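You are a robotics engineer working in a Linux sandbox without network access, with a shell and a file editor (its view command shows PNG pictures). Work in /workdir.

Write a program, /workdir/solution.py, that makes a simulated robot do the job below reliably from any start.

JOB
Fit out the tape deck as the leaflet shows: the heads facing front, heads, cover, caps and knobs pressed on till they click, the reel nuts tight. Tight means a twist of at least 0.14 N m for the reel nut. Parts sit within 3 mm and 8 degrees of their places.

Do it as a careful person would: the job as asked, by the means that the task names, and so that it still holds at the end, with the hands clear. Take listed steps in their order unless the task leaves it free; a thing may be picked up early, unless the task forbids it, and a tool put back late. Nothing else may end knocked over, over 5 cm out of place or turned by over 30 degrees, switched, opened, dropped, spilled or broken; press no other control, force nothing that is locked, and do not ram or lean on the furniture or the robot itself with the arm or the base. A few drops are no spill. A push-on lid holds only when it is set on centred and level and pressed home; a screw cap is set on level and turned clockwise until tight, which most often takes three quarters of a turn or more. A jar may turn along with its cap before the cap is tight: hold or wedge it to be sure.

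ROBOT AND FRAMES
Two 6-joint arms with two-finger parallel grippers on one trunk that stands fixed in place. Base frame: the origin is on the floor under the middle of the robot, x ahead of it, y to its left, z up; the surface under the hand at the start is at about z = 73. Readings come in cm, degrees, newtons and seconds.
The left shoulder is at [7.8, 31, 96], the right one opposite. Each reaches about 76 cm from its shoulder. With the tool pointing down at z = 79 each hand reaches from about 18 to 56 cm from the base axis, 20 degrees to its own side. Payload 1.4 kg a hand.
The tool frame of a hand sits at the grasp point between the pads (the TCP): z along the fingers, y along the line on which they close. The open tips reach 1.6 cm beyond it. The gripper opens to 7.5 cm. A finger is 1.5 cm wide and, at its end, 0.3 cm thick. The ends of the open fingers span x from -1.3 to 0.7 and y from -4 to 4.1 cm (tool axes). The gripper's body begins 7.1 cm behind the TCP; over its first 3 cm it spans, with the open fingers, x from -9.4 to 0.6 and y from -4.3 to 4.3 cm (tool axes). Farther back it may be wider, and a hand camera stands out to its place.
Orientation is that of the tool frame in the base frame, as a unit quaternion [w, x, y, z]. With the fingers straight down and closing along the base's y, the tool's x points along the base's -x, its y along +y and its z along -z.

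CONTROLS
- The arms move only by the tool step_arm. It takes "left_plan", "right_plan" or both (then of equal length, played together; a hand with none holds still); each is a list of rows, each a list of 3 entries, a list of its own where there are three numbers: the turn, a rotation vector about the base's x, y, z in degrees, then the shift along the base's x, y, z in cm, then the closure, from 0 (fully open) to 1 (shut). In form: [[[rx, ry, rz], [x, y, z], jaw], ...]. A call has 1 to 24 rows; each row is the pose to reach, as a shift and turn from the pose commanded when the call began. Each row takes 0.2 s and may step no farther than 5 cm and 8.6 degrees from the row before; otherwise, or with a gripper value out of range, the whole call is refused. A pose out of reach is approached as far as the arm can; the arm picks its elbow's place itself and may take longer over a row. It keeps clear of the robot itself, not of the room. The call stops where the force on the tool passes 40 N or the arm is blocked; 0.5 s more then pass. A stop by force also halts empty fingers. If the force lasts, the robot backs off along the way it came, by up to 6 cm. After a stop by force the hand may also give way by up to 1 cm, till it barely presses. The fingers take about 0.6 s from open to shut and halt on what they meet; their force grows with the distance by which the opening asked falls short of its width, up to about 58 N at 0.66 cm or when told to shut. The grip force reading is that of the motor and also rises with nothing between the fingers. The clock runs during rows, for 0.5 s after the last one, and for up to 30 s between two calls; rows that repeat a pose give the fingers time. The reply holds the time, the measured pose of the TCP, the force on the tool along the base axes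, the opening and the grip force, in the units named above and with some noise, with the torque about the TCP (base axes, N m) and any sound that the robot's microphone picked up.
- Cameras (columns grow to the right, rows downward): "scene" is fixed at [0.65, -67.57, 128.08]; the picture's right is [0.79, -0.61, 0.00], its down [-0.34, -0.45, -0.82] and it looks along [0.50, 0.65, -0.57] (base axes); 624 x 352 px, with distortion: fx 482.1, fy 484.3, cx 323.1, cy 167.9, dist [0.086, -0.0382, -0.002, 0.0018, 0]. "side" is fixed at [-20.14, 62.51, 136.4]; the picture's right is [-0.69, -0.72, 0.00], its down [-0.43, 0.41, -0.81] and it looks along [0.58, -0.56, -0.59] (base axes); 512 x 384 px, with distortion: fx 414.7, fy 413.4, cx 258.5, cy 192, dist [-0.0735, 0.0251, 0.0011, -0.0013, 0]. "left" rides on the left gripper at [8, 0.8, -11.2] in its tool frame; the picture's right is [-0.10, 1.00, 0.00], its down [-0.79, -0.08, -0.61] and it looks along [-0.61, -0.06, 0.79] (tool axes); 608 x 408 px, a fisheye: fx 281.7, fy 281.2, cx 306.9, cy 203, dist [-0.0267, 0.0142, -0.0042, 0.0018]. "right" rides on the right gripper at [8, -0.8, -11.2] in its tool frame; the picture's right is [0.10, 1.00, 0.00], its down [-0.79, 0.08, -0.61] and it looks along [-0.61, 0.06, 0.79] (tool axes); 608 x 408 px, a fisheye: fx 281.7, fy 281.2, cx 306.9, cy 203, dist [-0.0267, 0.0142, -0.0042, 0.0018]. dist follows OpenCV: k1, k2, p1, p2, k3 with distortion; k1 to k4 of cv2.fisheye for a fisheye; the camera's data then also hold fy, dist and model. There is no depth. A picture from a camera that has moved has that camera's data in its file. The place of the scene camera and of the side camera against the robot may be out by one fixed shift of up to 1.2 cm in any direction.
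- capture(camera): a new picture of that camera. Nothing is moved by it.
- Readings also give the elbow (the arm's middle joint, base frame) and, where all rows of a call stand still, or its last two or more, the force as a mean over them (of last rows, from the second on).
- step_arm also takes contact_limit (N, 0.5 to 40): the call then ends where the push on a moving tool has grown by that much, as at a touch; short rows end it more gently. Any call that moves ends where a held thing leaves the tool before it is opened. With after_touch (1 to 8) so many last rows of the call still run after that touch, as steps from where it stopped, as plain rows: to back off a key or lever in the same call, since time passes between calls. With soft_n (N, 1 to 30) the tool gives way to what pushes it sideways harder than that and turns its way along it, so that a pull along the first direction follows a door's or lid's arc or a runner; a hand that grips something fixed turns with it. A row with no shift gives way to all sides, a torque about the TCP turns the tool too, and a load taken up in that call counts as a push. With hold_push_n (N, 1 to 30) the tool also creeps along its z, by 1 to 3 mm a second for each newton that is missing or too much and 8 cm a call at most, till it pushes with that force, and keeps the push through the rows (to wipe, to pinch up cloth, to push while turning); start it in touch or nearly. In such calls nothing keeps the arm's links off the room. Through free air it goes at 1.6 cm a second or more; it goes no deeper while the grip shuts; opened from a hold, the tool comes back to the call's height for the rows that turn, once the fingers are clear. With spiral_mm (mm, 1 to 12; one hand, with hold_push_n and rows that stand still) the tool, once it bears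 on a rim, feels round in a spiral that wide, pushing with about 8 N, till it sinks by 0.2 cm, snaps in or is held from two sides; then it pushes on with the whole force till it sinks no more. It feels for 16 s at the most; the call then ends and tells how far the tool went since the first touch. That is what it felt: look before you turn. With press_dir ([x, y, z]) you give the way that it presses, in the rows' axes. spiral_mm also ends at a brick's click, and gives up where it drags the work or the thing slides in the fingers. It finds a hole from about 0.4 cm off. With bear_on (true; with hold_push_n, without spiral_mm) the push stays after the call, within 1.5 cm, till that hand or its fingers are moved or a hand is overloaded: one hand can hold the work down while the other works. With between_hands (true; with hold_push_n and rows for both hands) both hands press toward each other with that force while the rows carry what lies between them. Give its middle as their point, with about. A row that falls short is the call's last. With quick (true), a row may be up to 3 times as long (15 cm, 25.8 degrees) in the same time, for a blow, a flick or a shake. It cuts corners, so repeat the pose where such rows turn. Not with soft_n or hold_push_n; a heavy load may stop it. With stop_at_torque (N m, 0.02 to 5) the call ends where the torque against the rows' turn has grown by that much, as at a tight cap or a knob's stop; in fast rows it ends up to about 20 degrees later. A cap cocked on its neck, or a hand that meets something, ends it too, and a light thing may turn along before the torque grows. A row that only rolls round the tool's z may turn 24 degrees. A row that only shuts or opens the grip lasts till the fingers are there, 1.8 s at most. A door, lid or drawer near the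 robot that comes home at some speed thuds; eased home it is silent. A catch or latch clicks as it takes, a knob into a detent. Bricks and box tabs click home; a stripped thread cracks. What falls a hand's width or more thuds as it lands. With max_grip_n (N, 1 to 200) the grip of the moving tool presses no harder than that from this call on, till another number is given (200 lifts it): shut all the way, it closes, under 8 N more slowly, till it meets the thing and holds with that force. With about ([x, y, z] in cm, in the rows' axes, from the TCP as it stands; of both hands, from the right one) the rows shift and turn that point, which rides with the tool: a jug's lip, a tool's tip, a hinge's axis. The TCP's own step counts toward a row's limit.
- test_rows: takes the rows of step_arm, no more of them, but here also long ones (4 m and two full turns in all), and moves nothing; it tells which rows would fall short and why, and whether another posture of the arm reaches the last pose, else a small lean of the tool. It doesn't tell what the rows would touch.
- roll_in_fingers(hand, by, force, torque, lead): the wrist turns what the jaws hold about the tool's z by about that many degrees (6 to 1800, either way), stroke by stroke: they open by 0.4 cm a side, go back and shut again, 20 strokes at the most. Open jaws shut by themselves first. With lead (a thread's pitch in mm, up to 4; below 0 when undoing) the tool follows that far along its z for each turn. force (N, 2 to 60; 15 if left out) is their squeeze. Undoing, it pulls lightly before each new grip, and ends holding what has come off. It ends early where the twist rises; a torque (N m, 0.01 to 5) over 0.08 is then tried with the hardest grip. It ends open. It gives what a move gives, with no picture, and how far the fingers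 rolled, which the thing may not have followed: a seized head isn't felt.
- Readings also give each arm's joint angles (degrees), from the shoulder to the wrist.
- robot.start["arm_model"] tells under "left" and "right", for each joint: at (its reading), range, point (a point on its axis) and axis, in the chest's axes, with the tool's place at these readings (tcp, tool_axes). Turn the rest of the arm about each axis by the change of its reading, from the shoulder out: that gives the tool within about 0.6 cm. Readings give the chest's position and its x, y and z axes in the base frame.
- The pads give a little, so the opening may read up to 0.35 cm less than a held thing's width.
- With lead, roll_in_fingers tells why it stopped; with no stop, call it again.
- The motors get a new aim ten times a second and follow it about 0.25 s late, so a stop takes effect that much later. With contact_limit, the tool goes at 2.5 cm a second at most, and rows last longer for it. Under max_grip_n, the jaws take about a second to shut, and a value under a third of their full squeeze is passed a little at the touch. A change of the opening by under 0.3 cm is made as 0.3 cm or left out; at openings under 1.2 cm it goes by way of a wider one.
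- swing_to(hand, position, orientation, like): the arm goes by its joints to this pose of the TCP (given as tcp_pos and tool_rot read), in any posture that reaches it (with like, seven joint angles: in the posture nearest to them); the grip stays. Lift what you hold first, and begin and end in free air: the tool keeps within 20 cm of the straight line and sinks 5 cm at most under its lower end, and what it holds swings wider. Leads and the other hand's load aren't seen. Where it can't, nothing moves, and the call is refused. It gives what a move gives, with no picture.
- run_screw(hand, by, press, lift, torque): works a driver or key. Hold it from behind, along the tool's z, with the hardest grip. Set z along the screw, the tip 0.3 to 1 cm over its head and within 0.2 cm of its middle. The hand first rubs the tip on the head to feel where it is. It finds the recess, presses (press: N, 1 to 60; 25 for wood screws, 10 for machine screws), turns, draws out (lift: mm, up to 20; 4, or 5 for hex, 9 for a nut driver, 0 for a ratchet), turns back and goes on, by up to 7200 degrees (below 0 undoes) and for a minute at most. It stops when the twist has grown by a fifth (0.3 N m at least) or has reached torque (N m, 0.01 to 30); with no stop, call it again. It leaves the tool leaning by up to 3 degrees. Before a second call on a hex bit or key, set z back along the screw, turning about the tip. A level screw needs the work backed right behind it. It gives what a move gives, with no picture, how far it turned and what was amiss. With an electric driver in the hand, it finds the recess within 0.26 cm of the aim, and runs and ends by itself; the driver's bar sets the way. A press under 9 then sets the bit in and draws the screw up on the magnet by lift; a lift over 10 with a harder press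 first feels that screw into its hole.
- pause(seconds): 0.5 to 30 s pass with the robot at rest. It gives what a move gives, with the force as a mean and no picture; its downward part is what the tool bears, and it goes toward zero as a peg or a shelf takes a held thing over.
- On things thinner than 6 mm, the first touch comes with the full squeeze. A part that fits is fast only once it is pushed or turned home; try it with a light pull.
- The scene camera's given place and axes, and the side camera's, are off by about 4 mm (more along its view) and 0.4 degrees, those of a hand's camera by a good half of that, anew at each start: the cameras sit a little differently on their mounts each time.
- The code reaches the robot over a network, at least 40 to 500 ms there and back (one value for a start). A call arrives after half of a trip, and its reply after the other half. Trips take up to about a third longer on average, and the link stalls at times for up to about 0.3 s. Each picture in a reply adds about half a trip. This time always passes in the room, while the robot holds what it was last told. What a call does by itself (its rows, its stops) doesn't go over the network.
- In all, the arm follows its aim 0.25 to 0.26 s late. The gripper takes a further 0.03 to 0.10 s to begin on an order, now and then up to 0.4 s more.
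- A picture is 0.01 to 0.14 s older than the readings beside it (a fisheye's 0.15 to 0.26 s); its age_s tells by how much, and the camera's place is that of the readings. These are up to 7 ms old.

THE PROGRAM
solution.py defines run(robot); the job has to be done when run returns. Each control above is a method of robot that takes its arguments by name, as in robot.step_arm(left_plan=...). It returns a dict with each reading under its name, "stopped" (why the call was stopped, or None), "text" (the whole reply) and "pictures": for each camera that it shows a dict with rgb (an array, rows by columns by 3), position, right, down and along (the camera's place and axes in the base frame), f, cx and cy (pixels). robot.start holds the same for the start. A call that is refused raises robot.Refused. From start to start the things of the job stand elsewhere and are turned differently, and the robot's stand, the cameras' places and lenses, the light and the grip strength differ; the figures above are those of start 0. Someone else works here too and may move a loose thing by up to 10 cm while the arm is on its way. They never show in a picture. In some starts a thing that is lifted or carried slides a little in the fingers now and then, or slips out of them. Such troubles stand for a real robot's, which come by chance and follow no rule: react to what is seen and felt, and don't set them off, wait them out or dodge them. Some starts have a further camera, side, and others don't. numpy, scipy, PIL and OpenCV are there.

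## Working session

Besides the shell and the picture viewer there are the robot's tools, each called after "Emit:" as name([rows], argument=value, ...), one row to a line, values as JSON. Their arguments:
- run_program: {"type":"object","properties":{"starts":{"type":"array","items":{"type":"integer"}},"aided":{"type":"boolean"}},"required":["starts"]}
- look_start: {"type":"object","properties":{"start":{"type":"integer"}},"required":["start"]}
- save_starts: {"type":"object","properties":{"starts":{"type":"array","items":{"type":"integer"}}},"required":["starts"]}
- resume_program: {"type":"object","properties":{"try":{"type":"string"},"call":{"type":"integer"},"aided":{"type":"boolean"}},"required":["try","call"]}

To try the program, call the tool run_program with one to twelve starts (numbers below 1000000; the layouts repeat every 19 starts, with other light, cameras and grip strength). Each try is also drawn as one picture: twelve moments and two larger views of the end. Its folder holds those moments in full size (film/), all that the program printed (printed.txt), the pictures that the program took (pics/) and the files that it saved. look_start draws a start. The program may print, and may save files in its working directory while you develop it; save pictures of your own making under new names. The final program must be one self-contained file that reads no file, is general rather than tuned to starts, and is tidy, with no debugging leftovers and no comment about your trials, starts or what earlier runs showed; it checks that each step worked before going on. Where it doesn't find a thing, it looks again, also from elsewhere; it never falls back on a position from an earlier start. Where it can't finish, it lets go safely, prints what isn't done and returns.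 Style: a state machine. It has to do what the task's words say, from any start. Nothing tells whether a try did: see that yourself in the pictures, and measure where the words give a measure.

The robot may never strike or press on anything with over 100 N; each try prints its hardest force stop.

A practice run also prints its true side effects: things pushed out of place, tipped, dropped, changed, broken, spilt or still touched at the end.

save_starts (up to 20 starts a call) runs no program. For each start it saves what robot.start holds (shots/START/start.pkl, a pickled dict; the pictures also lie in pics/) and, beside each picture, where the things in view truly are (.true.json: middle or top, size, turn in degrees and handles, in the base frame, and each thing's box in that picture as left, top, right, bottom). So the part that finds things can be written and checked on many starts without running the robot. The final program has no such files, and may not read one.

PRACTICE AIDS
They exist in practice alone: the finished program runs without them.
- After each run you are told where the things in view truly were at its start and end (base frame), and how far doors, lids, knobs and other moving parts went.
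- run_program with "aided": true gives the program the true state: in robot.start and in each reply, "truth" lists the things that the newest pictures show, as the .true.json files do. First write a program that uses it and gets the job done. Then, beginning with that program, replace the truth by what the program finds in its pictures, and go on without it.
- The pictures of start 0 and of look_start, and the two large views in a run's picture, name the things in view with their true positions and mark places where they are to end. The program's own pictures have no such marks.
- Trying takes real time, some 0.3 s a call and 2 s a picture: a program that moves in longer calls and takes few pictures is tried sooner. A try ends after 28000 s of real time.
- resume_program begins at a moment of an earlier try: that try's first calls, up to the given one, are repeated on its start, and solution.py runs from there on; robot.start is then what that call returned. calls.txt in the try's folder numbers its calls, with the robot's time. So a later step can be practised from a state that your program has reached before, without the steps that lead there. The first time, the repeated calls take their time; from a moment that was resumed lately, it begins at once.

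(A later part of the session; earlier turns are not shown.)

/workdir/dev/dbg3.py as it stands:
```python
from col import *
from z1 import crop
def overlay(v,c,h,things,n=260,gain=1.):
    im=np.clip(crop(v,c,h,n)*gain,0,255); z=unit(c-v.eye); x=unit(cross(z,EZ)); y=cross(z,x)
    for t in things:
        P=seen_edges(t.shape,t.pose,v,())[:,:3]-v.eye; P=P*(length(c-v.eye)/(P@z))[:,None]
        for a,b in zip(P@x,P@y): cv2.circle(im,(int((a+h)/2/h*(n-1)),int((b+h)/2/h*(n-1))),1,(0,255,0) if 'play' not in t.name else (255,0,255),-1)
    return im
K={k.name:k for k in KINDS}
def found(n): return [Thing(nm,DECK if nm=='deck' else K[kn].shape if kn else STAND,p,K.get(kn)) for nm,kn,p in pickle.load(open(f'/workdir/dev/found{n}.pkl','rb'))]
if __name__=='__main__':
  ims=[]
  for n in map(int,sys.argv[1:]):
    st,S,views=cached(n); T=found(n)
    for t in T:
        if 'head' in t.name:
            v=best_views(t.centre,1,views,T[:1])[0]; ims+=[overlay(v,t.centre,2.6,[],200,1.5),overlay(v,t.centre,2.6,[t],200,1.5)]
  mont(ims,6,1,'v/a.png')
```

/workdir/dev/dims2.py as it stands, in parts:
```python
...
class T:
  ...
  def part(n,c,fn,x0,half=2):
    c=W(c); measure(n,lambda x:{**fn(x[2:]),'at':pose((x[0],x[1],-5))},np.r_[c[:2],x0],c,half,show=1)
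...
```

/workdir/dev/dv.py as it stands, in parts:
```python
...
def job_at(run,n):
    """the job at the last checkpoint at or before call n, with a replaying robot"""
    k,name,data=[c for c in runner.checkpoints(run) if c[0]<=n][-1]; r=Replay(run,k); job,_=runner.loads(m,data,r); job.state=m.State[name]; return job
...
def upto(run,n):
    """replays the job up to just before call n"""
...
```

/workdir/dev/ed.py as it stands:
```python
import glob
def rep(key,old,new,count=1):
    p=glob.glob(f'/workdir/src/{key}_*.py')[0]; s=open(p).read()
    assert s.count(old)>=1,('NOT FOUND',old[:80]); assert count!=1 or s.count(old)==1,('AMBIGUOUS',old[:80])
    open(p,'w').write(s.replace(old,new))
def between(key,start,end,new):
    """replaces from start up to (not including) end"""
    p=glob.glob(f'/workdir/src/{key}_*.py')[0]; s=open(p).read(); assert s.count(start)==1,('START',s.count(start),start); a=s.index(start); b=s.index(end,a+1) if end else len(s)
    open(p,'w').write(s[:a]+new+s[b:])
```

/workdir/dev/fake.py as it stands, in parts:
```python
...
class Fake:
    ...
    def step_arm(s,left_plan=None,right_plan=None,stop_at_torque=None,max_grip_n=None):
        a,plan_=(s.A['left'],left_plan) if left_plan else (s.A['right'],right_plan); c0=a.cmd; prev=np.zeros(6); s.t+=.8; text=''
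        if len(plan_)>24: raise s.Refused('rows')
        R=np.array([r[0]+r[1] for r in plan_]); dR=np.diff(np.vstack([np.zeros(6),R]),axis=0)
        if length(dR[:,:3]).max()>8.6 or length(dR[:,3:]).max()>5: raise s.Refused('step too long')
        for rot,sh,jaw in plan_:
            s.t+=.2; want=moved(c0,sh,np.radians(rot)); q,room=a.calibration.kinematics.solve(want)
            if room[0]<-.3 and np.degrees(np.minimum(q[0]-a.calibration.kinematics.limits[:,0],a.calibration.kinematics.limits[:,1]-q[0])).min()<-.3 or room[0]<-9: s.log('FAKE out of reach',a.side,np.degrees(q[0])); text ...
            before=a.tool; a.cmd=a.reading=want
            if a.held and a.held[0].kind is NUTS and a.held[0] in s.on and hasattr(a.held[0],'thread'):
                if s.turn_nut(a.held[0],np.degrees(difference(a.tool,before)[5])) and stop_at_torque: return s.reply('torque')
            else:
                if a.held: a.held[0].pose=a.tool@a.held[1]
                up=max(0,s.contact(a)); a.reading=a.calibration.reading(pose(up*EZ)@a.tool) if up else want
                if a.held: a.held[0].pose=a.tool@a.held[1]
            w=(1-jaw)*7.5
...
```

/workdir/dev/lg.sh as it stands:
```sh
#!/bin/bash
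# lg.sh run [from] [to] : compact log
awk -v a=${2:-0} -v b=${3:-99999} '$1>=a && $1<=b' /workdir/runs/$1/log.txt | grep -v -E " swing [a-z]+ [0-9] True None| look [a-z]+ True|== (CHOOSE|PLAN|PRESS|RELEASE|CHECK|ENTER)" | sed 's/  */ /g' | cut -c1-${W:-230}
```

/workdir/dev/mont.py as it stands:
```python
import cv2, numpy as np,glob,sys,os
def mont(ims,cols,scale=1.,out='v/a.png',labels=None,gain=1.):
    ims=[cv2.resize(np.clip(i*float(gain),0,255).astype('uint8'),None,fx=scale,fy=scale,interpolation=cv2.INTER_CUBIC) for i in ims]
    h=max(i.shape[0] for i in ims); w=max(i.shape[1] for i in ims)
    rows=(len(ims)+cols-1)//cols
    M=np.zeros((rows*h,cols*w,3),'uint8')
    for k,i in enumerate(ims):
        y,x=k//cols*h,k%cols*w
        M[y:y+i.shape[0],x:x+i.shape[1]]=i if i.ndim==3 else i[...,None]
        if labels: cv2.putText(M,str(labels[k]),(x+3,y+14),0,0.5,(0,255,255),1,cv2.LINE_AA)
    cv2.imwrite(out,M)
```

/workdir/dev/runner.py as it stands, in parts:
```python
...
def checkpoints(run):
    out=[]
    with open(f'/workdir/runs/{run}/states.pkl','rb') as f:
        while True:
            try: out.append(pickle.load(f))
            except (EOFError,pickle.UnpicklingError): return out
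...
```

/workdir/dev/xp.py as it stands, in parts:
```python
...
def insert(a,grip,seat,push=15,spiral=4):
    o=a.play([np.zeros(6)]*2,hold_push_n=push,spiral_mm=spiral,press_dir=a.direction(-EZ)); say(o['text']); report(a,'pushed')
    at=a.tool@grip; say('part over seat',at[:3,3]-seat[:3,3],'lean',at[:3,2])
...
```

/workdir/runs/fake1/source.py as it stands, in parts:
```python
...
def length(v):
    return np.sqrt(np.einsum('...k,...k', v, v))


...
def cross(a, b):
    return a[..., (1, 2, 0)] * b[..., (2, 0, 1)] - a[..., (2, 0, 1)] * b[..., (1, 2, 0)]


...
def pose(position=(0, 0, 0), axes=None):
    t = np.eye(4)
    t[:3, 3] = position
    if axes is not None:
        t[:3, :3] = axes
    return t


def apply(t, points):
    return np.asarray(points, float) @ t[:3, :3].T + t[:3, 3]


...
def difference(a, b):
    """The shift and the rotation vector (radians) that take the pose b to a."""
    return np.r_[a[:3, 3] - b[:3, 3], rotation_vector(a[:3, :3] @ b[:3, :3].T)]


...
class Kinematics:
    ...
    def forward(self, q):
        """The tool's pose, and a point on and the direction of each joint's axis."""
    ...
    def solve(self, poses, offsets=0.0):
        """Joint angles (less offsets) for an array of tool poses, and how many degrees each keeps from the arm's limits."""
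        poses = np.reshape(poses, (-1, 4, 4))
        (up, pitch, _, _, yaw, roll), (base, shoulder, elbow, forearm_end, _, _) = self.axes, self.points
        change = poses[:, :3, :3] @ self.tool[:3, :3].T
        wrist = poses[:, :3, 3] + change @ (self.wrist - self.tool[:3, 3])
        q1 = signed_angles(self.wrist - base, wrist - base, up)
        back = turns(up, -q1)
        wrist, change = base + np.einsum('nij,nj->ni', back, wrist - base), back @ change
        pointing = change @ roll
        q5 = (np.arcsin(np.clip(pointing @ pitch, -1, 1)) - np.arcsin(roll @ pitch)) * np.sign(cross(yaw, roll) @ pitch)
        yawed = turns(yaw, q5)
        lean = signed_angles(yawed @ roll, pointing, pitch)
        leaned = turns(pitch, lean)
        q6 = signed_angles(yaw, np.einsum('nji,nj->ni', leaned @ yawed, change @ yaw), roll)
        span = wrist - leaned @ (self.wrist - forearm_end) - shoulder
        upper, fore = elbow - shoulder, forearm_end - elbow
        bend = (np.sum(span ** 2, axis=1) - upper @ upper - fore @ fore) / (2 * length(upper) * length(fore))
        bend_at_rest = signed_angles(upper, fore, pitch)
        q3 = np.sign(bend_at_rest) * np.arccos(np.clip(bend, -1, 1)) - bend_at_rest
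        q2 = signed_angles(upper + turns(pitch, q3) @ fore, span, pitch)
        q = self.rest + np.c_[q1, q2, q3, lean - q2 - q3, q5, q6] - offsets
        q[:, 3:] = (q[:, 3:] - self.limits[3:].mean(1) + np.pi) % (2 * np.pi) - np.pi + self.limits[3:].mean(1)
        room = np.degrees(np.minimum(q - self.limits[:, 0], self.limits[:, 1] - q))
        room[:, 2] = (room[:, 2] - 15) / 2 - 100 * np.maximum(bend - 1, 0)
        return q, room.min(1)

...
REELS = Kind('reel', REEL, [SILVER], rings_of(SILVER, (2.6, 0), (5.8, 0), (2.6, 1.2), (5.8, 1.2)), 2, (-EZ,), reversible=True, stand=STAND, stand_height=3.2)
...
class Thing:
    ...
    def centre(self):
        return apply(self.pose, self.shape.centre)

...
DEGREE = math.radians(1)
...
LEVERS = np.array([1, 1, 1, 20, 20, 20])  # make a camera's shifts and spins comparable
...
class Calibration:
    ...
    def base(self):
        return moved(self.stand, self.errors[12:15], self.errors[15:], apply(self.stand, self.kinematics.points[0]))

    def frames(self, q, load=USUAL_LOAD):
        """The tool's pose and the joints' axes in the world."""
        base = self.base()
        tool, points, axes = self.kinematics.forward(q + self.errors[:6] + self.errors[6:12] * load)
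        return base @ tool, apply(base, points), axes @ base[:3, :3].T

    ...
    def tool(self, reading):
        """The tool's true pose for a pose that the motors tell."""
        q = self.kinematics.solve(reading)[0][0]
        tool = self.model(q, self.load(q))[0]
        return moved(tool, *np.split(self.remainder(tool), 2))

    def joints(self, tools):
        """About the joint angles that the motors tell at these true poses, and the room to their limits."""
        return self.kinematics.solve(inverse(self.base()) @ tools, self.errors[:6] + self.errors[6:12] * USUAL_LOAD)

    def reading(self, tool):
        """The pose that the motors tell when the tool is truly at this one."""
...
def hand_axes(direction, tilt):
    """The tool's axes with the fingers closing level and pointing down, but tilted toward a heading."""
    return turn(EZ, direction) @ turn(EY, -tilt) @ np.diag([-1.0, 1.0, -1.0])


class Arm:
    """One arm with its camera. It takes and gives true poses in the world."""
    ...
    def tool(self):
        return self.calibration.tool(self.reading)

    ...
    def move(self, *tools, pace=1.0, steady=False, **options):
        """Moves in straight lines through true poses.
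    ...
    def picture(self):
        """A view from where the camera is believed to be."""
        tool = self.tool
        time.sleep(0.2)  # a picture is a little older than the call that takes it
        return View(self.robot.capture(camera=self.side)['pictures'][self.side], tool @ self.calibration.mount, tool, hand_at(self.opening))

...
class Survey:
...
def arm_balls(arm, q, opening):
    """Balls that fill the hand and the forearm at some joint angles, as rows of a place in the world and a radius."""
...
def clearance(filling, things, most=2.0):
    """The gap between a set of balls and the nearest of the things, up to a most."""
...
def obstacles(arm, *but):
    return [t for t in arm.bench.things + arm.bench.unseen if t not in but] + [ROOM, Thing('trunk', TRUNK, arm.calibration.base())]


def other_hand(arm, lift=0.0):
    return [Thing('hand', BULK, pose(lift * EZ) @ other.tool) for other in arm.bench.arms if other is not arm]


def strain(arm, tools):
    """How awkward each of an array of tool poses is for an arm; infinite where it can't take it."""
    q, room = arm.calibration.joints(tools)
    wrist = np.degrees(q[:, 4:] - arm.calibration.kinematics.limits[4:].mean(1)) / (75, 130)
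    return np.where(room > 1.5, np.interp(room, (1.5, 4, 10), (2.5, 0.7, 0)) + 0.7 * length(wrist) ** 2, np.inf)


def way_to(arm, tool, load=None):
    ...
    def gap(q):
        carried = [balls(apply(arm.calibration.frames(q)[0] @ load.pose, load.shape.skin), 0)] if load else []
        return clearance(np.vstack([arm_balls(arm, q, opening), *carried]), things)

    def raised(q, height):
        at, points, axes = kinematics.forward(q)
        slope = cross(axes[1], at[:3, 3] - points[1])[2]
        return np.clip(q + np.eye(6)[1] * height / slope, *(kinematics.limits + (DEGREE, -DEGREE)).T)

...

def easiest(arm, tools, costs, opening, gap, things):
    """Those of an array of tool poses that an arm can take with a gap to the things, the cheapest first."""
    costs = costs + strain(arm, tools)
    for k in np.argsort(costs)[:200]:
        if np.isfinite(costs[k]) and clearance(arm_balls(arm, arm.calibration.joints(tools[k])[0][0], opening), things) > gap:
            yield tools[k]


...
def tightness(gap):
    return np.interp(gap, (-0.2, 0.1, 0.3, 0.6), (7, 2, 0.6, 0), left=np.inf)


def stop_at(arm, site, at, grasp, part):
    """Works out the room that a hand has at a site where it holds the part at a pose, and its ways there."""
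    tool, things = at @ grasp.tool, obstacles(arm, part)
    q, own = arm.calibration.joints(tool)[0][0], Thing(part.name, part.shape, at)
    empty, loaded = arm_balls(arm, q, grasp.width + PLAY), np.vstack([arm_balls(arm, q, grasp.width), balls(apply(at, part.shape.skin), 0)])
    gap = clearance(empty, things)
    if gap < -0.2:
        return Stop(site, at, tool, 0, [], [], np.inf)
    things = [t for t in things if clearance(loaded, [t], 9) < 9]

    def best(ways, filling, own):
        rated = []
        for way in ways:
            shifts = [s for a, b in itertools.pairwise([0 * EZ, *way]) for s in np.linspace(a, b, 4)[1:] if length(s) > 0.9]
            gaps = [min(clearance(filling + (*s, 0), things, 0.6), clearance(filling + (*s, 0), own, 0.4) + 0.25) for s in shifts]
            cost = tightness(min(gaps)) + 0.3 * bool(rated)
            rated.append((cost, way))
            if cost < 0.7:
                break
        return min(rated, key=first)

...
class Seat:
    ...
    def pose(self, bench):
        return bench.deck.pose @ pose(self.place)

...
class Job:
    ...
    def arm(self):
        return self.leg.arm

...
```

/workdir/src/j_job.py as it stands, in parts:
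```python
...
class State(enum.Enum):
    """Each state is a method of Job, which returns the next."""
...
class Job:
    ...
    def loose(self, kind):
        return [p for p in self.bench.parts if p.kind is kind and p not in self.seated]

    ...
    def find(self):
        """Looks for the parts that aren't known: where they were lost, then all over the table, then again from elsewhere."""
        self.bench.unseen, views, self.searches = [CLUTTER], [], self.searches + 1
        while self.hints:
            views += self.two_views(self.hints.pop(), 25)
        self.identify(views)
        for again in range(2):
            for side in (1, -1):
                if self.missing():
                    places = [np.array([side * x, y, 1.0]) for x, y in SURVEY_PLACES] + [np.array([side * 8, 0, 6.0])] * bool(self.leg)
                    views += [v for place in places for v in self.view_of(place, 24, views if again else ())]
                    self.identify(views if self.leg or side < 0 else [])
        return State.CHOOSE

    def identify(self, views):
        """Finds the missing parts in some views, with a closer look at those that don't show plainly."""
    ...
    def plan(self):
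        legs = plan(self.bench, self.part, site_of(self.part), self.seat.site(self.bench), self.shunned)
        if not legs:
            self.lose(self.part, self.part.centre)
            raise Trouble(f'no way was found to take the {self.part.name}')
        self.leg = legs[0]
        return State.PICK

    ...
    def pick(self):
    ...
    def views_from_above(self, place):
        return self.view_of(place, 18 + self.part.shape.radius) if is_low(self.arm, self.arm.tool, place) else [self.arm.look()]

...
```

View /workdir/v/a.png

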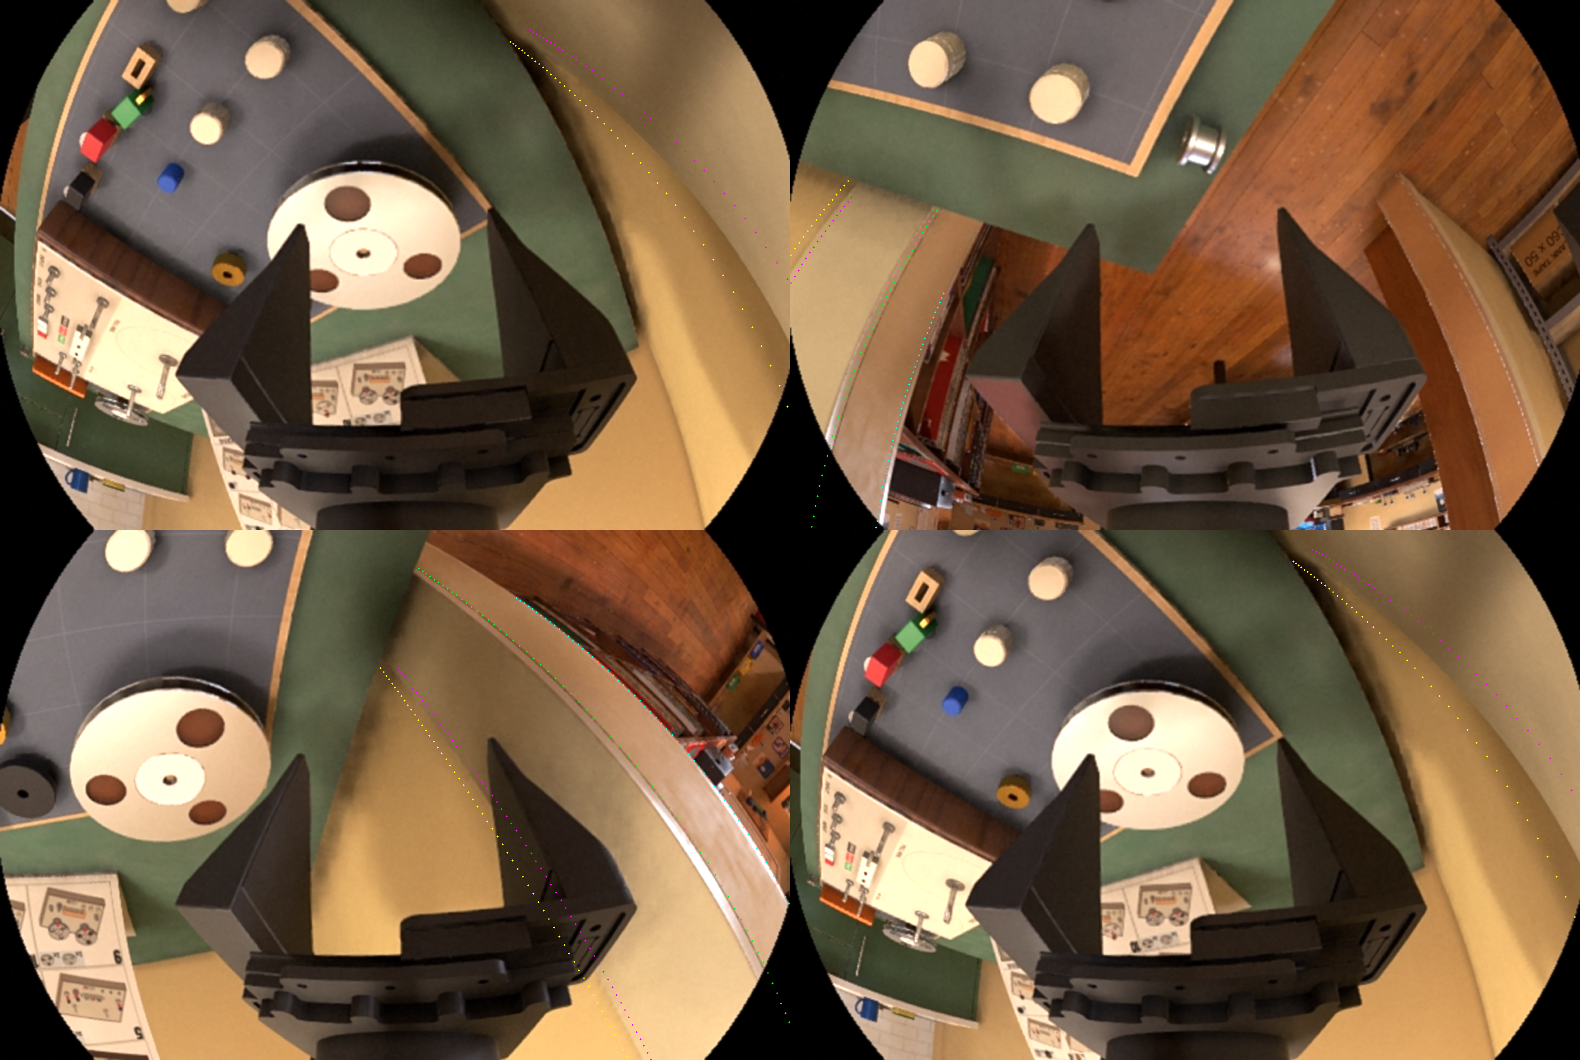

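```bash
cd /workdir/dev; cat t_plan.py; W=250 ./lg.sh 014_start117 | grep -v -E "hover|grip \[|track" | tail -42 | head -34
```

```text
from dbg3 import *

SV=pickle.load(open('/workdir/dev/surveys.pkl','rb'))
class FakeRobot:
    def __init__(s,st): s.start=st
def scene(n):
    S=SV[n]; st=pickle.load(open(glob.glob(f'/workdir/runs/00[67]_start{n}/log.pkl')[0],'rb'))[0]
    bench=Bench(); T=found(n); bench.deck=T[0]; bench.parts=T[1:]
    for t in truth(n,S['deck']):
        if t['name']=='guide roller':
            g=min([p for p in bench.parts if p.kind is GUIDE_ROLLERS],key=lambda p:length(p.centre-t['world']))
            if length(g.centre-t['world'])>1:
                g=min([p for p in bench.parts if p.kind is GUIDE_ROLLERS and all(length(p.centre-u['world'])>1 for u in truth(n,S['deck']))],key=lambda p:0)
                g.pose=resting(GUIDE_ROLLER,EX if t['tilt']>80 else -EZ,t['world'],TABLE_Z,t.get('yaw',0))
    bench.parts+=[stand_under(p) for p in bench.parts if p.kind and stand_under(p) and not any(length(q.centre-stand_under(p).centre)<.5 for q in bench.parts)]
    for side in ('left','right'):
        a=Arm(FakeRobot(st),side,bench); c=a.calibration; c.stand=S['base'][side]; c.errors=S['errors'][side].copy(); c.errors[12:]=0; c.mount=S['mount'][side]; bench.arms.append(a)
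        a.reading=pose((27,a.hand_side*38,97),hand_axes(0,0))
    return bench
def desc(stop):
    t=stop.tool; return 'h%.0f t%.0f c%.1f'%(heading(-t[:3,0]) if abs(t[2,1])<.5 else heading(t[:3,2]),np.degrees(np.arctan2(-t[2,0],-t[2,2])) if abs(t[2,1])<.5 else np.degrees(np.arcsin(-t[2,2])),stop.cost)
def test(n,steps=range(9),verbose=False):
    bench=scene(n); out=[]; T0=time.time()
    for k,step in enumerate(leaflet()):
        step=sorted(step,key=lambda s:min(p.pose[2,2] for p in bench.parts if p.kind is s.kind)>.9) if k==0 else step
        for seat in step:
            c=[p for p in bench.parts if p.kind is seat.kind and not hasattr(p,'done')]
            part=min(c,key=lambda p:p.centre[0]) if seat.kind is REELS or seat.place[0]<0 else max(c,key=lambda p:p.centre[0])
            if k in steps:
                t0=time.time(); legs,cost=plan(bench,part,site_of(part),seat.site(bench),[])
                if verbose or cost>6.5:
                    out.append('  %s %s T%.0f: %.1f %.1fs '%(seat.name,part.centre[:2].round(0),angle_between(part.pose[:3,2],EZ),cost,time.time()-t0)+' | '.join('%s w%.2f %s > %s %s'%(l.arm.side[0],l.grasp.width,desc(l.start),desc(l.end),l.end.pose[:2,3].round(0) if not l.end.site.seat else '') for l in legs or []))
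            part.pose=seat.pose(bench); part.done=True
    print(n,'%.0fs'%(time.time()-T0),*['\n'+o for o in out],flush=True)
if __name__=='__main__':
    for n in sys.argv[2:]: test(int(n),eval(sys.argv[1]),len(sys.argv)==3)
 153 == PICK full reel t 249.10
 156 !! TROUBLE Trouble('the left arm has no clear way')
 156 == RECOVER full reel t 257.70
 157 == FIND full reel t 259.80
 157 plan reel inf ()
 157 !! TROUBLE Trouble('no way was found to take the reel')
 157 == RECOVER full reel t 259.80
 158 == FIND full reel t 262.30
 162 found ((reel [-35.6 8.0 3.8] 1.56 0))
 162 doubtful ()
 162 tape (([35.3 7.9 3.8] 0.00) ([-35.6 8.0 3.8] 0.18))
 162 plan reel 7.10 ((left 1.20 h70 t11 c0.5 [-36. 8.] h15 t2 c0.3 ))
 162 == PICK full reel t 267.30
 165 !! TROUBLE Trouble('the left arm has no clear way')
 165 == RECOVER full reel t 275.20
 166 == FIND full reel t 277.40
 166 plan reel inf ()
 166 !! TROUBLE Trouble('no way was found to take the reel')
 166 == RECOVER full reel t 277.40
 167 == FIND full reel t 279.60
 171 found ((reel [-35.6 8.0 3.8] 1.57 0))
 171 doubtful ()
 171 tape (([35.3 7.9 3.8] 0.00) ([-35.6 8.0 3.8] 0.18))
 171 plan reel 6.90 ((left 1.20 h70 t11 c0.3 [-36. 8.] h15 t2 c0.3 ))
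 171 == PICK full reel t 284.40
 174 !! TROUBLE Trouble('the left arm has no clear way')
 174 == RECOVER full reel t 292.70
 175 == FIND full reel t 294.50
 175 plan reel inf ()
 175 !! TROUBLE Trouble('no way was found to take the reel')
 175 == RECOVER full reel t 294.50
 176 == FIND full reel t 297.20
 180 found ((reel [-35.6 8.0 3.8] 1.55 0))
 180 doubtful ()
```

```bash
cd /workdir/dev; cat > g2.py <<'E'
from dv import *
run='014_start117'
for k,name,_ in runner.checkpoints(run):
    if 150<k<166: print(k,name,end='; ')
job=job_at(run,162); print(job.state); job.plan() if job.state.name=='PLAN' else None
leg=job.leg; arm=leg.arm; st=leg.start
def rep_(tool,opening,what):
    q,room=arm.calibration.joints(tool); B=arm_balls(arm,q[0],opening); print(what,np.degrees(q[0]).round(0),room,[(t.name,round(clearance(B,[t]),2)) for t in obstacles(arm)+other_hand(arm) if clearance(B,[t])<1.5])
print(st.empty_way,st.opening,st.tool[:3].round(2))
rep_(st.tool,st.opening,'grasp'); rep_(st.tool,2,'grasp2')
for s in st.empty_way: rep_(pose(s)@st.tool,st.opening,'way')
rep_(leg.end.tool,1.2,'end')
job=upto(run,156); arm=job.arm; rep_(arm.tool,arm.opening,'now'); print(arm.opening,arm.closure)
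E
python g2.py
```

```text
153 CHOOSE; 153 PLAN; 153 PICK; 156 RECOVER; 157 FIND; 157 CHOOSE; 157 PLAN; 157 RECOVER; 158 FIND; 162 CHOOSE; 162 PLAN; 162 PICK; 165 RECOVER; State.PICK
[array([-1.02, -2.82, -0.  ]), array([-1.02, -2.82,  3.5 ])] 4.0 [[  0.94  -0.06   0.33 -37.43]
 [ -0.34  -0.18   0.92   2.87]
 [  0.    -0.98  -0.19   4.4 ]]
grasp [-15.  62. 121. -83.  55.  79.] [5.3] [('guide roller', 1.07), ('play head', 1.47), ('reel', 0.72), ('room', 0.56)]
grasp2 [-15.  62. 121. -83.  55.  79.] [5.3] [('guide roller', 1.07), ('play head', 1.47), ('reel', -0.03), ('room', 0.56)]
way [-18.  61. 127. -87.  52.  78.] [0.84] [('guide roller', 0.31), ('reel', 1.45), ('room', 0.37)]
way [-18.  53. 130. -82.  52.  78.] [5.6] [('reel', 1.41), ('room', 0.37)]
end [  7.  74.  80. -62.  21.  81.] [18.92] [('deck', 0.89), ('reel', 1.19)]
now [ 19.  55.  47.  63. 113. -50.] [15.1] []
7.5 0.4666666666666667
```

```bash
cd /workdir/dev; cat >> g2.py <<'E'
def spy(arm,tool,load=None):
    things,opening=obstacles(arm)+other_hand(arm),max(arm.opening,(1-arm.closure)*7.5); K=arm.calibration.kinematics
    start,goal=K.solve([arm.reading,arm.calibration.reading(tool)])[0]; print('opening',opening,np.degrees(start).round(),np.degrees(goal).round())
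    def raised(q,height):
        at,points,axes=K.forward(q); slope=cross(axes[1],at[:3,3]-points[1])[2]; print('slope',slope)
        return np.clip(q+np.eye(6)[1]*height/slope,*(K.limits+(DEGREE,-DEGREE)).T)
    for way in ([],[raised(start,9),raised(goal,9)]):
        c=[start,*way,goal]
        for q in [q for a,b in itertools.pairwise(c) for q in np.linspace(a,b,2+int(abs(b-a).max()/(3.5*DEGREE)))[1:]][::2]:
            B=arm_balls(arm,q,opening); L=[(t.name,round(clearance(B,[t]),2)) for t in things if clearance(B,[t])<1.5]
            if L: print(np.degrees(q).round(),arm.calibration.frames(q)[0][:3,3].round(1),L)
        print()
    raise Halt
m.way_to=spy
job=job_at(run,153); nt=m.note; m.note=lambda *a:None
calls=[0]; real=way_to
def w(*a):
    calls[0]+=1
    return real(*a) if calls[0]<2 else spy(*a)
m.way_to=w
try: job.pick()
except Halt: pass
E
python g2.py | tail -50
```

```text
153 CHOOSE; 153 PLAN; 153 PICK; 156 RECOVER; 157 FIND; 157 CHOOSE; 157 PLAN; 157 RECOVER; 158 FIND; 162 CHOOSE; 162 PLAN; 162 PICK; 165 RECOVER; State.PICK
[array([-1.02, -2.82, -0.  ]), array([-1.02, -2.82,  3.5 ])] 4.0 [[  0.94  -0.06   0.33 -37.43]
 [ -0.34  -0.18   0.92   2.87]
 [  0.    -0.98  -0.19   4.4 ]]
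grasp [-15.  62. 121. -83.  55.  79.] [5.3] [('guide roller', 1.07), ('play head', 1.47), ('reel', 0.72), ('room', 0.56)]
grasp2 [-15.  62. 121. -83.  55.  79.] [5.3] [('guide roller', 1.07), ('play head', 1.47), ('reel', -0.03), ('room', 0.56)]
way [-18.  61. 127. -87.  52.  78.] [0.84] [('guide roller', 0.31), ('reel', 1.45), ('room', 0.37)]
way [-18.  53. 130. -82.  52.  78.] [5.6] [('reel', 1.41), ('room', 0.37)]
end [  7.  74.  80. -62.  21.  81.] [18.92] [('deck', 0.89), ('reel', 1.19)]
now [ 19.  55.  47.  63. 113. -50.] [15.1] []
7.5 0.4666666666666667
opening 4.0 [ 19.  55.  47.  63. 114. -51.] [-16.  49. 134. -80.  58.  78.]
slope -49.44935544655276
slope -43.260834440595985
[ 11.  54.  66.  33. 102. -23.] [-31.9   6.2   7.6] [('reel', 0.91)]
[ 10.  54.  70.  26.  99. -17.] [-32.2   6.8   6.1] [('reel', -0.04), ('stand', 1.06)]
[  8.  53.  74.  19.  97. -11.] [-32.4   7.3   4.8] [('reel', -0.47), ('stand', 0.29)]
[ 6. 53. 78. 12. 94. -5.] [-32.7   7.7   3.7] [('reel', -0.49), ('stand', -1.02)]
[ 5. 53. 82.  5. 91.  1.] [-33.    8.    2.8] [('reel', -0.54), ('stand', -1.57), ('room', 1.38)]
[ 3. 52. 86. -1. 89.  7.] [-33.4   8.2   2.1] [('reel', -0.57), ('stand', -1.58), ('room', 0.46)]
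[ 1. 52. 90. -8. 86. 14.] [-33.7   8.3   1.6] [('reel', -0.55), ('stand', -1.55), ('room', -0.22)]
[ -0.  52.  95. -15.  83.  20.] [-34.1   8.3   1.4] [('reel', -0.48), ('stand', -1.55), ('room', -0.66)]
[ -2.  52.  99. -22.  81.  26.] [-34.5   8.1   1.3] [('play head', 1.31), ('reel', -0.38), ('stand', -1.15), ('room', -0.87)]
[ -4.  51. 103. -29.  78.  32.] [-34.9   7.7   1.5] [('play head', 1.09), ('reel', -0.58), ('stand', -0.8), ('room', -0.85)]
[ -5.  51. 107. -36.  75.  38.] [-35.3   7.2   1.8] [('play head', 0.89), ('reel', -0.48), ('stand', -0.58), ('room', -0.6)]
[ -7.  51. 111. -43.  73.  44.] [-35.8   6.6   2.4] [('play head', 0.77), ('reel', -0.49), ('stand', -0.52), ('room', -0.13)]
[ -8.  50. 115. -49.  70.  50.] [-36.2   5.7   3.1] [('play head', 1.02), ('reel', -0.46), ('stand', -0.41), ('room', 0.54)]
[-10.  50. 119. -56.  68.  56.] [-36.6   4.7   3.9] [('reel', -0.04), ('stand', 0.52), ('room', 1.4)]
[-12.  50. 124. -63.  65.  62.] [-37.    3.5   4.9] [('reel', -0.05), ('room', 1.23)]
[-13.  50. 128. -70.  62.  69.] [-37.3   2.1   6.1] [('reel', 0.07), ('room', 1.16)]
[-15.  49. 132. -77.  60.  75.] [-37.6   0.6   7.3] [('reel', 0.59), ('room', 1.37)]

[-11.  38. 121. -60.  66.  59.] [-37.3   6.5  14.6] [('room', 1.02)]
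[-13.  38. 126. -66.  64.  65.] [-37.7   5.1  15.4] [('room', 0.52)]
[-14.  38. 130. -73.  61.  72.] [-38.1   3.4  16.3] [('room', 0.18)]
[-16.  37. 134. -80.  58.  78.] [-38.4   1.6  17.3] [('room', 0.33)]
[-16.  43. 134. -80.  58.  78.] [-38.1   0.9  12.6] [('room', 0.89)]
```

```bash
cd /workdir/dev; cat > /tmp/e1.py <<'E'
import sys; sys.path.insert(0,'/workdir/dev')
from ed import *
rep('j','''                    self.identify(views if self.leg or side < 0 else [])
        return State.CHOOSE''','''                    self.identify(views if self.leg or side < 0 else [])
        self.bench.unseen = []
        return State.CHOOSE''')
between('i','''    def raised(q, height):''','def easiest(','''    def aside(q, height, swivel=0):
        at, points, axes = kinematics.forward(q)
        slope = cross(axes[1], at[:3, 3] - points[1])[2]
        return tuple(np.clip(q + (swivel * DEGREE, height / slope, 0, 0, 0, 0), *(kinematics.limits + (DEGREE, -DEGREE)).T))

    def margin(q, most):
        at = kinematics.forward(q)[0]
        return min([most] + [0.8 * free - 0.1 + 0.1 * most * length(difference(at, end) * LEVERS) for end, free in ends])

    @functools.cache
    def clear(a, b, most):
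        steps = np.linspace(a, b, 2 + int(abs(np.subtract(b, a)).max() / (3.5 * DEGREE)))[1:]
        return all(gap(q) > margin(q, most) for q in [*steps[2::4], *steps])

    start, goal = kinematics.solve([arm.reading, arm.calibration.reading(tool)])[0]
    home = tuple(arm.calibration.joints(arm.calibration.base() @ pose((36, 22 * arm.hand_side, 103), hand_axes(0, 10)))[0][0])
    ends = [(kinematics.forward(q)[0], gap(q)) for q in (start, goal)]
    escapes = list(itertools.product((1, 4, 9, 15), (0, -8, 8)))
    detours = sorted(itertools.product(escapes, ([], [home]), escapes), key=lambda d: abs(np.r_[d[0], d[2]]) @ (1, 2, 1, 2) + 40 * len(d[1]))
    ways = [[]] + [[aside(start, *a), *middle, aside(goal, *b)] for a, middle, b in detours]
    for most, way in itertools.product((1.5, 0.6), ways):
        corners = [tuple(start), *way, tuple(goal)]
        if all(clear(a, b, most) for a, b in sorted(itertools.pairwise(corners), key=lambda leg: leg[1] != corners[-1])):
            return np.array(corners[1:])
    return None


''')
rep('i','''            cost = tightness(min(gaps)) + 0.3 * bool(rated)
''','''            cost = tightness(min(gaps)) + 0.3 * bool(rated) + 0.4 * max(strain(arm, np.array([pose(s) @ tool for s in way])).max() - here, 0)
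''')
rep('i','''    things = [t for t in things if clearance(loaded, [t], 9) < 9]
''','''    things, here = [t for t in things if clearance(loaded, [t], 9) < 9], strain(arm, tool)[0]
''')
rep('c','''        room[:, 2] = (room[:, 2] - 15) / 2 - 100 * np.maximum(bend - 1, 0)
''','''        room[:, 2] = (room[:, 2] - 17) / 3 - 100 * np.maximum(bend - 1, 0)  # in a straight arm, friction reads as a great force
''')
E
python /tmp/e1.py; cat > blind.py <<'E'
"""the whole job's motion logic on the fake robot, with the truth in place of pictures: blind.py seed layouts..."""
from fake import *
import runner,types,copy,traceback
def go(n,seed,steps=None):
    os.makedirs(f'/workdir/runs/blind{n}',exist_ok=True); os.chdir(f'/workdir/runs/blind{n}'); log=open('log.txt','w'); notes=[]
    def note(*a): s=' '.join(map(runner.fmt,a)); notes.append(s); print(s,file=log,flush=True)
    G=Job.run.__globals__; G['note']=note
    Fake.pic=lambda s,side:s.st['pictures'][side]
    f=Fake(n,note); rng=np.random.default_rng(seed*100+n)
    for a in f.b.arms: a.calibration.errors[:6]=rng.normal(0,1,6)*np.radians([1,1,1,1.5,1.2,3])*(seed>0)
    job=Job(f); b=job.bench; b.deck=copy.copy(f.b.deck); twin={}
    for a,t in zip(b.arms,f.b.arms): a.calibration=copy.deepcopy(t.calibration)
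    def ident(self,views):
        if not twin:
            for p in f.b.parts: q=copy.copy(p); twin[q]=p; b.parts.append(q)
            job.full_reel=min(job.loose(REELS),key=lambda p:p.centre[0])
        for q,p in twin.items():
            if q not in b.parts: q.pose=p.pose; b.parts.append(q)
        b.unseen=[]
    Job.identify=lambda s,v:v and ident(s,v); Job.confirm=lambda s,v:True; Job.fit_grip=lambda s,*a:None; Job.sight_held=lambda s,resting=False:None
    Arm.picture=lambda s:types.SimpleNamespace(eye=apply(s.tool,s.calibration.mount[:3,3])); Arm.look=lambda s,*a,**k:s.picture()
    def h(s):
        s.views_from_above(s.seat.pose(b)[:3,3]); s.part.pose=twin[s.part].pose; return s.part.pose[2,3]-s.seat.pose(b)[2,3]
    Job.height_over_seat=h
    for a in b.arms: a.move(a.calibration.base()@pose((27,38*a.hand_side,97),hand_axes(0,0))); a.parked=True
    job.state=State.FIND; t0=time.time()
    if steps:
        ident(job,1); keep=steps(job.steps)
        for st in job.steps[:job.steps.index(keep[0])]:
            for x in st:
                q=min(job.loose(x.kind),key=lambda p:length(p.centre-x.pose(b)[:3,3])); q.pose=twin[q].pose=x.pose(b); job.seated.append(q)
        job.steps=keep
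    print(n,end=' ',flush=True)
    try: job.run()
    except Exception: traceback.print_exc(file=sys.stdout)
    print('   robot %.0f real %.0f'%(f.t,time.time()-t0),*['\n   '+s[:170] for s in notes if 'TROUBLE' in s or 'TOUCH' in s or 'out of reach' in s or s.startswith('plan') and (float(s.split('(')[0].split()[-1])>6.5)][:14],flush=True)
if __name__=='__main__':
    for n in sys.argv[3:]: go(int(n),int(sys.argv[2]),eval('lambda s:'+sys.argv[1]) if sys.argv[1]!='s' else None)
E
(timeout 500 python blind.py 's[7:]' 1 0 1 3 4 5 7 8 10 > /tmp/o1 2>&1 & timeout 500 python blind.py 's[7:]' 1 11 12 15 16 17 18 9 2 >/tmp/o2 2>&1; wait); cat /tmp/o1 /tmp/o2
```

```text
0 The tape deck is fitted out.
   robot 205 real 16 
   plan reel 7.00 ((left 1.20 h74 t8 c0.1 [-35.   8.] h25 t2 c0.2 )) 
   FAKE TOUCH left reel nut -0.27
1 The tape deck is fitted out.
   robot 210 real 20 
   FAKE TOUCH left reel nut -0.26 
   FAKE TOUCH left reel nut -0.24 
   FAKE TOUCH right reel nut -0.36 
   FAKE TOUCH right reel nut -0.30 
   FAKE TOUCH right reel nut -0.36 
   FAKE TOUCH right reel nut -0.30 
   FAKE TOUCH right reel nut -0.36 
   FAKE TOUCH right reel nut -0.30 
   FAKE TOUCH right reel nut -0.36 
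   FAKE TOUCH right reel nut -0.30 
   FAKE TOUCH right reel nut -0.35 
   FAKE TOUCH right reel nut -0.29 
   FAKE TOUCH right reel nut -0.35 
   FAKE TOUCH right reel nut -0.29
3 The tape deck is fitted out.
   robot 221 real 17 
   FAKE TOUCH left reel nut -0.40 
   FAKE TOUCH left reel nut -0.24 
   FAKE TOUCH left reel nut -0.30 
   FAKE TOUCH left reel nut -0.40 
   FAKE TOUCH left reel nut -0.24 
   FAKE TOUCH left reel nut -0.30 
   FAKE TOUCH left reel nut -0.40 
   FAKE TOUCH left reel nut -0.24 
   FAKE TOUCH left reel nut -0.31 
   FAKE TOUCH left reel nut -0.40 
   FAKE TOUCH left reel nut -0.24 
   FAKE TOUCH left reel nut -0.30 
   FAKE TOUCH left reel nut -0.39 
   FAKE TOUCH left reel nut -0.23
4 The tape deck is fitted out.
   robot 221 real 16 
   FAKE TOUCH left reel nut -0.37 
   FAKE TOUCH left reel nut -0.26 
   FAKE TOUCH left reel nut -0.37 
   FAKE TOUCH left reel nut -0.26 
   FAKE TOUCH left reel nut -0.37 
   FAKE TOUCH left reel nut -0.26 
   FAKE TOUCH left reel nut -0.37 
   FAKE TOUCH left reel nut -0.26 
   FAKE TOUCH left reel nut -0.37 
   FAKE TOUCH left reel nut -0.25 
   FAKE TOUCH left reel nut -0.40 
   FAKE TOUCH left reel nut -0.25 
   FAKE TOUCH left reel nut -0.40 
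   FAKE TOUCH left reel nut -0.25
5 The tape deck is fitted out.
   robot 213 real 17 
   FAKE TOUCH left reel nut -0.41 
   FAKE TOUCH left reel nut -0.25 
   FAKE TOUCH left reel nut -0.41 
   FAKE TOUCH left reel nut -0.25 
   FAKE TOUCH left reel nut -0.41 
   FAKE TOUCH left reel nut -0.25 
   FAKE TOUCH left reel nut -0.41 
   FAKE TOUCH left reel nut -0.25 
   FAKE TOUCH left reel nut -0.40 
   FAKE TOUCH left reel nut -0.25 
   FAKE TOUCH left reel nut -0.31 
   FAKE TOUCH left reel nut -0.40 
   FAKE TOUCH left reel nut -0.24 
   FAKE TOUCH left reel nut -0.31
7 The tape deck is fitted out.
   robot 207 real 14 
   FAKE TOUCH left reel nut -0.30 
   FAKE TOUCH left reel nut -0.22 
   FAKE TOUCH left reel nut -0.28 
   FAKE TOUCH left reel nut -0.22 
   FAKE TOUCH left reel nut -0.28 
   FAKE TOUCH left reel nut -0.22 
   FAKE TOUCH left reel nut -0.28 
   FAKE TOUCH left reel nut -0.22 
   FAKE TOUCH left reel nut -0.28 
   FAKE TOUCH left reel nut -0.21 
   FAKE TOUCH left reel nut -0.28 
   FAKE TOUCH left reel nut -0.21 
   FAKE TOUCH left reel nut -0.28 
   FAKE TOUCH left reel nut -0.21
8 The tape deck is fitted out.
   robot 235 real 25 
   plan reel 7.40 ((left 1.20 h72 t8 c0.0 [-35.   8.] h1 t4 c0.7 )) 
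   plan reel 7.10 ((left 1.20 h73 t11 c0.3 [35.  8.] h21 t4 c0.4 )) 
   !! TROUBLE Trouble('the left arm has no clear way') 
   FAKE TOUCH left reel nut -0.23
10 The tape deck is fitted out.
   robot 210 real 14 
   plan reel 7.40 ((left 1.20 h74 t14 c0.2 [-35.   8.] h15 t2 c0.3 )) 
   FAKE TOUCH left reel nut -0.32
11 The tape deck is fitted out.
   robot 206 real 19 
   FAKE TOUCH left reel nut -0.16 
   FAKE TOUCH right reel nut -0.28 
   FAKE TOUCH right reel nut -0.22 
   FAKE TOUCH right reel nut -0.28 
   FAKE TOUCH right reel nut -0.22 
   FAKE TOUCH right reel nut -0.28 
   FAKE TOUCH right reel nut -0.22 
   FAKE TOUCH right reel nut -0.28 
   FAKE TOUCH right reel nut -0.20 
   FAKE TOUCH right reel nut -0.28 
   FAKE TOUCH right reel nut -0.21 
   FAKE TOUCH right reel nut -0.28 
   FAKE TOUCH right reel nut -0.21 
   FAKE TOUCH right reel nut -0.28
12 The tape deck is fitted out.
   robot 201 real 23 
   plan reel 9.00 ((right 1.20 h122 t14 c1.0 [-35.   8.] h171 t2 c0.2 )) 
   plan reel 7.70 ((right 1.20 h135 t5 c0.2 [35.  8.] h-179 t4 c0.8 )) 
   FAKE TOUCH right reel nut -0.25
15 The tape deck is fitted out.
   robot 211 real 14 
   FAKE TOUCH left reel nut -0.30 
   FAKE TOUCH right reel nut -0.22 
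   FAKE TOUCH right reel nut -0.42 
   FAKE TOUCH right reel nut -0.28 
   FAKE TOUCH right reel nut -0.22 
   FAKE TOUCH right reel nut -0.42 
   FAKE TOUCH right reel nut -0.28 
   FAKE TOUCH right reel nut -0.22 
   FAKE TOUCH right reel nut -0.42 
   FAKE TOUCH right reel nut -0.28 
   FAKE TOUCH right reel nut -0.22 
   FAKE TOUCH right reel nut -0.42 
   FAKE TOUCH right reel nut -0.27 
   FAKE TOUCH right reel nut -0.21
16 The tape deck is fitted out.
   robot 215 real 15 
   FAKE TOUCH left reel nut -0.31 
   FAKE TOUCH left reel nut -0.25 
   FAKE TOUCH left reel nut -0.30 
   FAKE TOUCH left reel nut -0.25 
   FAKE TOUCH left reel nut -0.30 
   FAKE TOUCH left reel nut -0.25 
   FAKE TOUCH left reel nut -0.30 
   FAKE TOUCH left reel nut -0.25 
   FAKE TOUCH left reel nut -0.30 
   FAKE TOUCH left reel nut -0.23 
   FAKE TOUCH left reel nut -0.29 
   FAKE TOUCH left reel nut -0.23 
   FAKE TOUCH left reel nut -0.29 
   FAKE TOUCH left reel nut -0.23
17 The tape deck is fitted out.
   robot 218 real 16 
   FAKE TOUCH left reel nut -0.24 
   FAKE TOUCH left reel nut -0.47 
   FAKE TOUCH left reel nut -0.34 
   FAKE TOUCH left reel nut -0.48 
   FAKE TOUCH left reel nut -0.19 
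   FAKE TOUCH left reel nut -0.47 
   FAKE TOUCH left reel nut -0.33 
   FAKE TOUCH left reel nut -0.48 
   FAKE TOUCH left reel nut -0.19 
   FAKE TOUCH left reel nut -0.47 
   FAKE TOUCH left reel nut -0.33 
   FAKE TOUCH left reel nut -0.48 
   FAKE TOUCH left reel nut -0.18 
   FAKE TOUCH left reel nut -0.47
18 The tape deck is fitted out.
   robot 205 real 14 
   FAKE TOUCH left reel nut -0.27 
   FAKE TOUCH right reel nut -0.43 
   FAKE TOUCH right reel nut -0.32 
   FAKE TOUCH right reel nut -0.43 
   FAKE TOUCH right reel nut -0.33 
   FAKE TOUCH right reel nut -0.43 
   FAKE TOUCH right reel nut -0.33 
   FAKE TOUCH right reel nut -0.43 
   FAKE TOUCH right reel nut -0.31 
   FAKE TOUCH right reel nut -0.42 
   FAKE TOUCH right reel nut -0.32 
   FAKE TOUCH right reel nut -0.42 
   FAKE TOUCH right reel nut -0.32 
   FAKE TOUCH right reel nut -0.42
9 The tape deck is fitted out.
   robot 219 real 16 
   FAKE TOUCH left reel nut -0.35 
   FAKE TOUCH left reel nut -0.24 
   FAKE TOUCH left reel nut -0.25 
   FAKE TOUCH left reel nut -0.35 
   FAKE TOUCH left reel nut -0.24 
   FAKE TOUCH left reel nut -0.25 
   FAKE TOUCH left reel nut -0.36 
   FAKE TOUCH left reel nut -0.24 
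   FAKE TOUCH left reel nut -0.25 
   FAKE TOUCH left reel nut -0.36 
   FAKE TOUCH left reel nut -0.24 
   FAKE TOUCH left reel nut -0.25 
   FAKE TOUCH left reel nut -0.35 
   FAKE TOUCH left reel nut -0.23
2 The tape deck is fitted out.
   robot 206 real 16 
   plan reel 6.70 ((left 1.20 h70 t8 c0.4 [-36.   8.] h25 t2 c0.3 )) 
   FAKE TOUCH left reel nut -0.28
```

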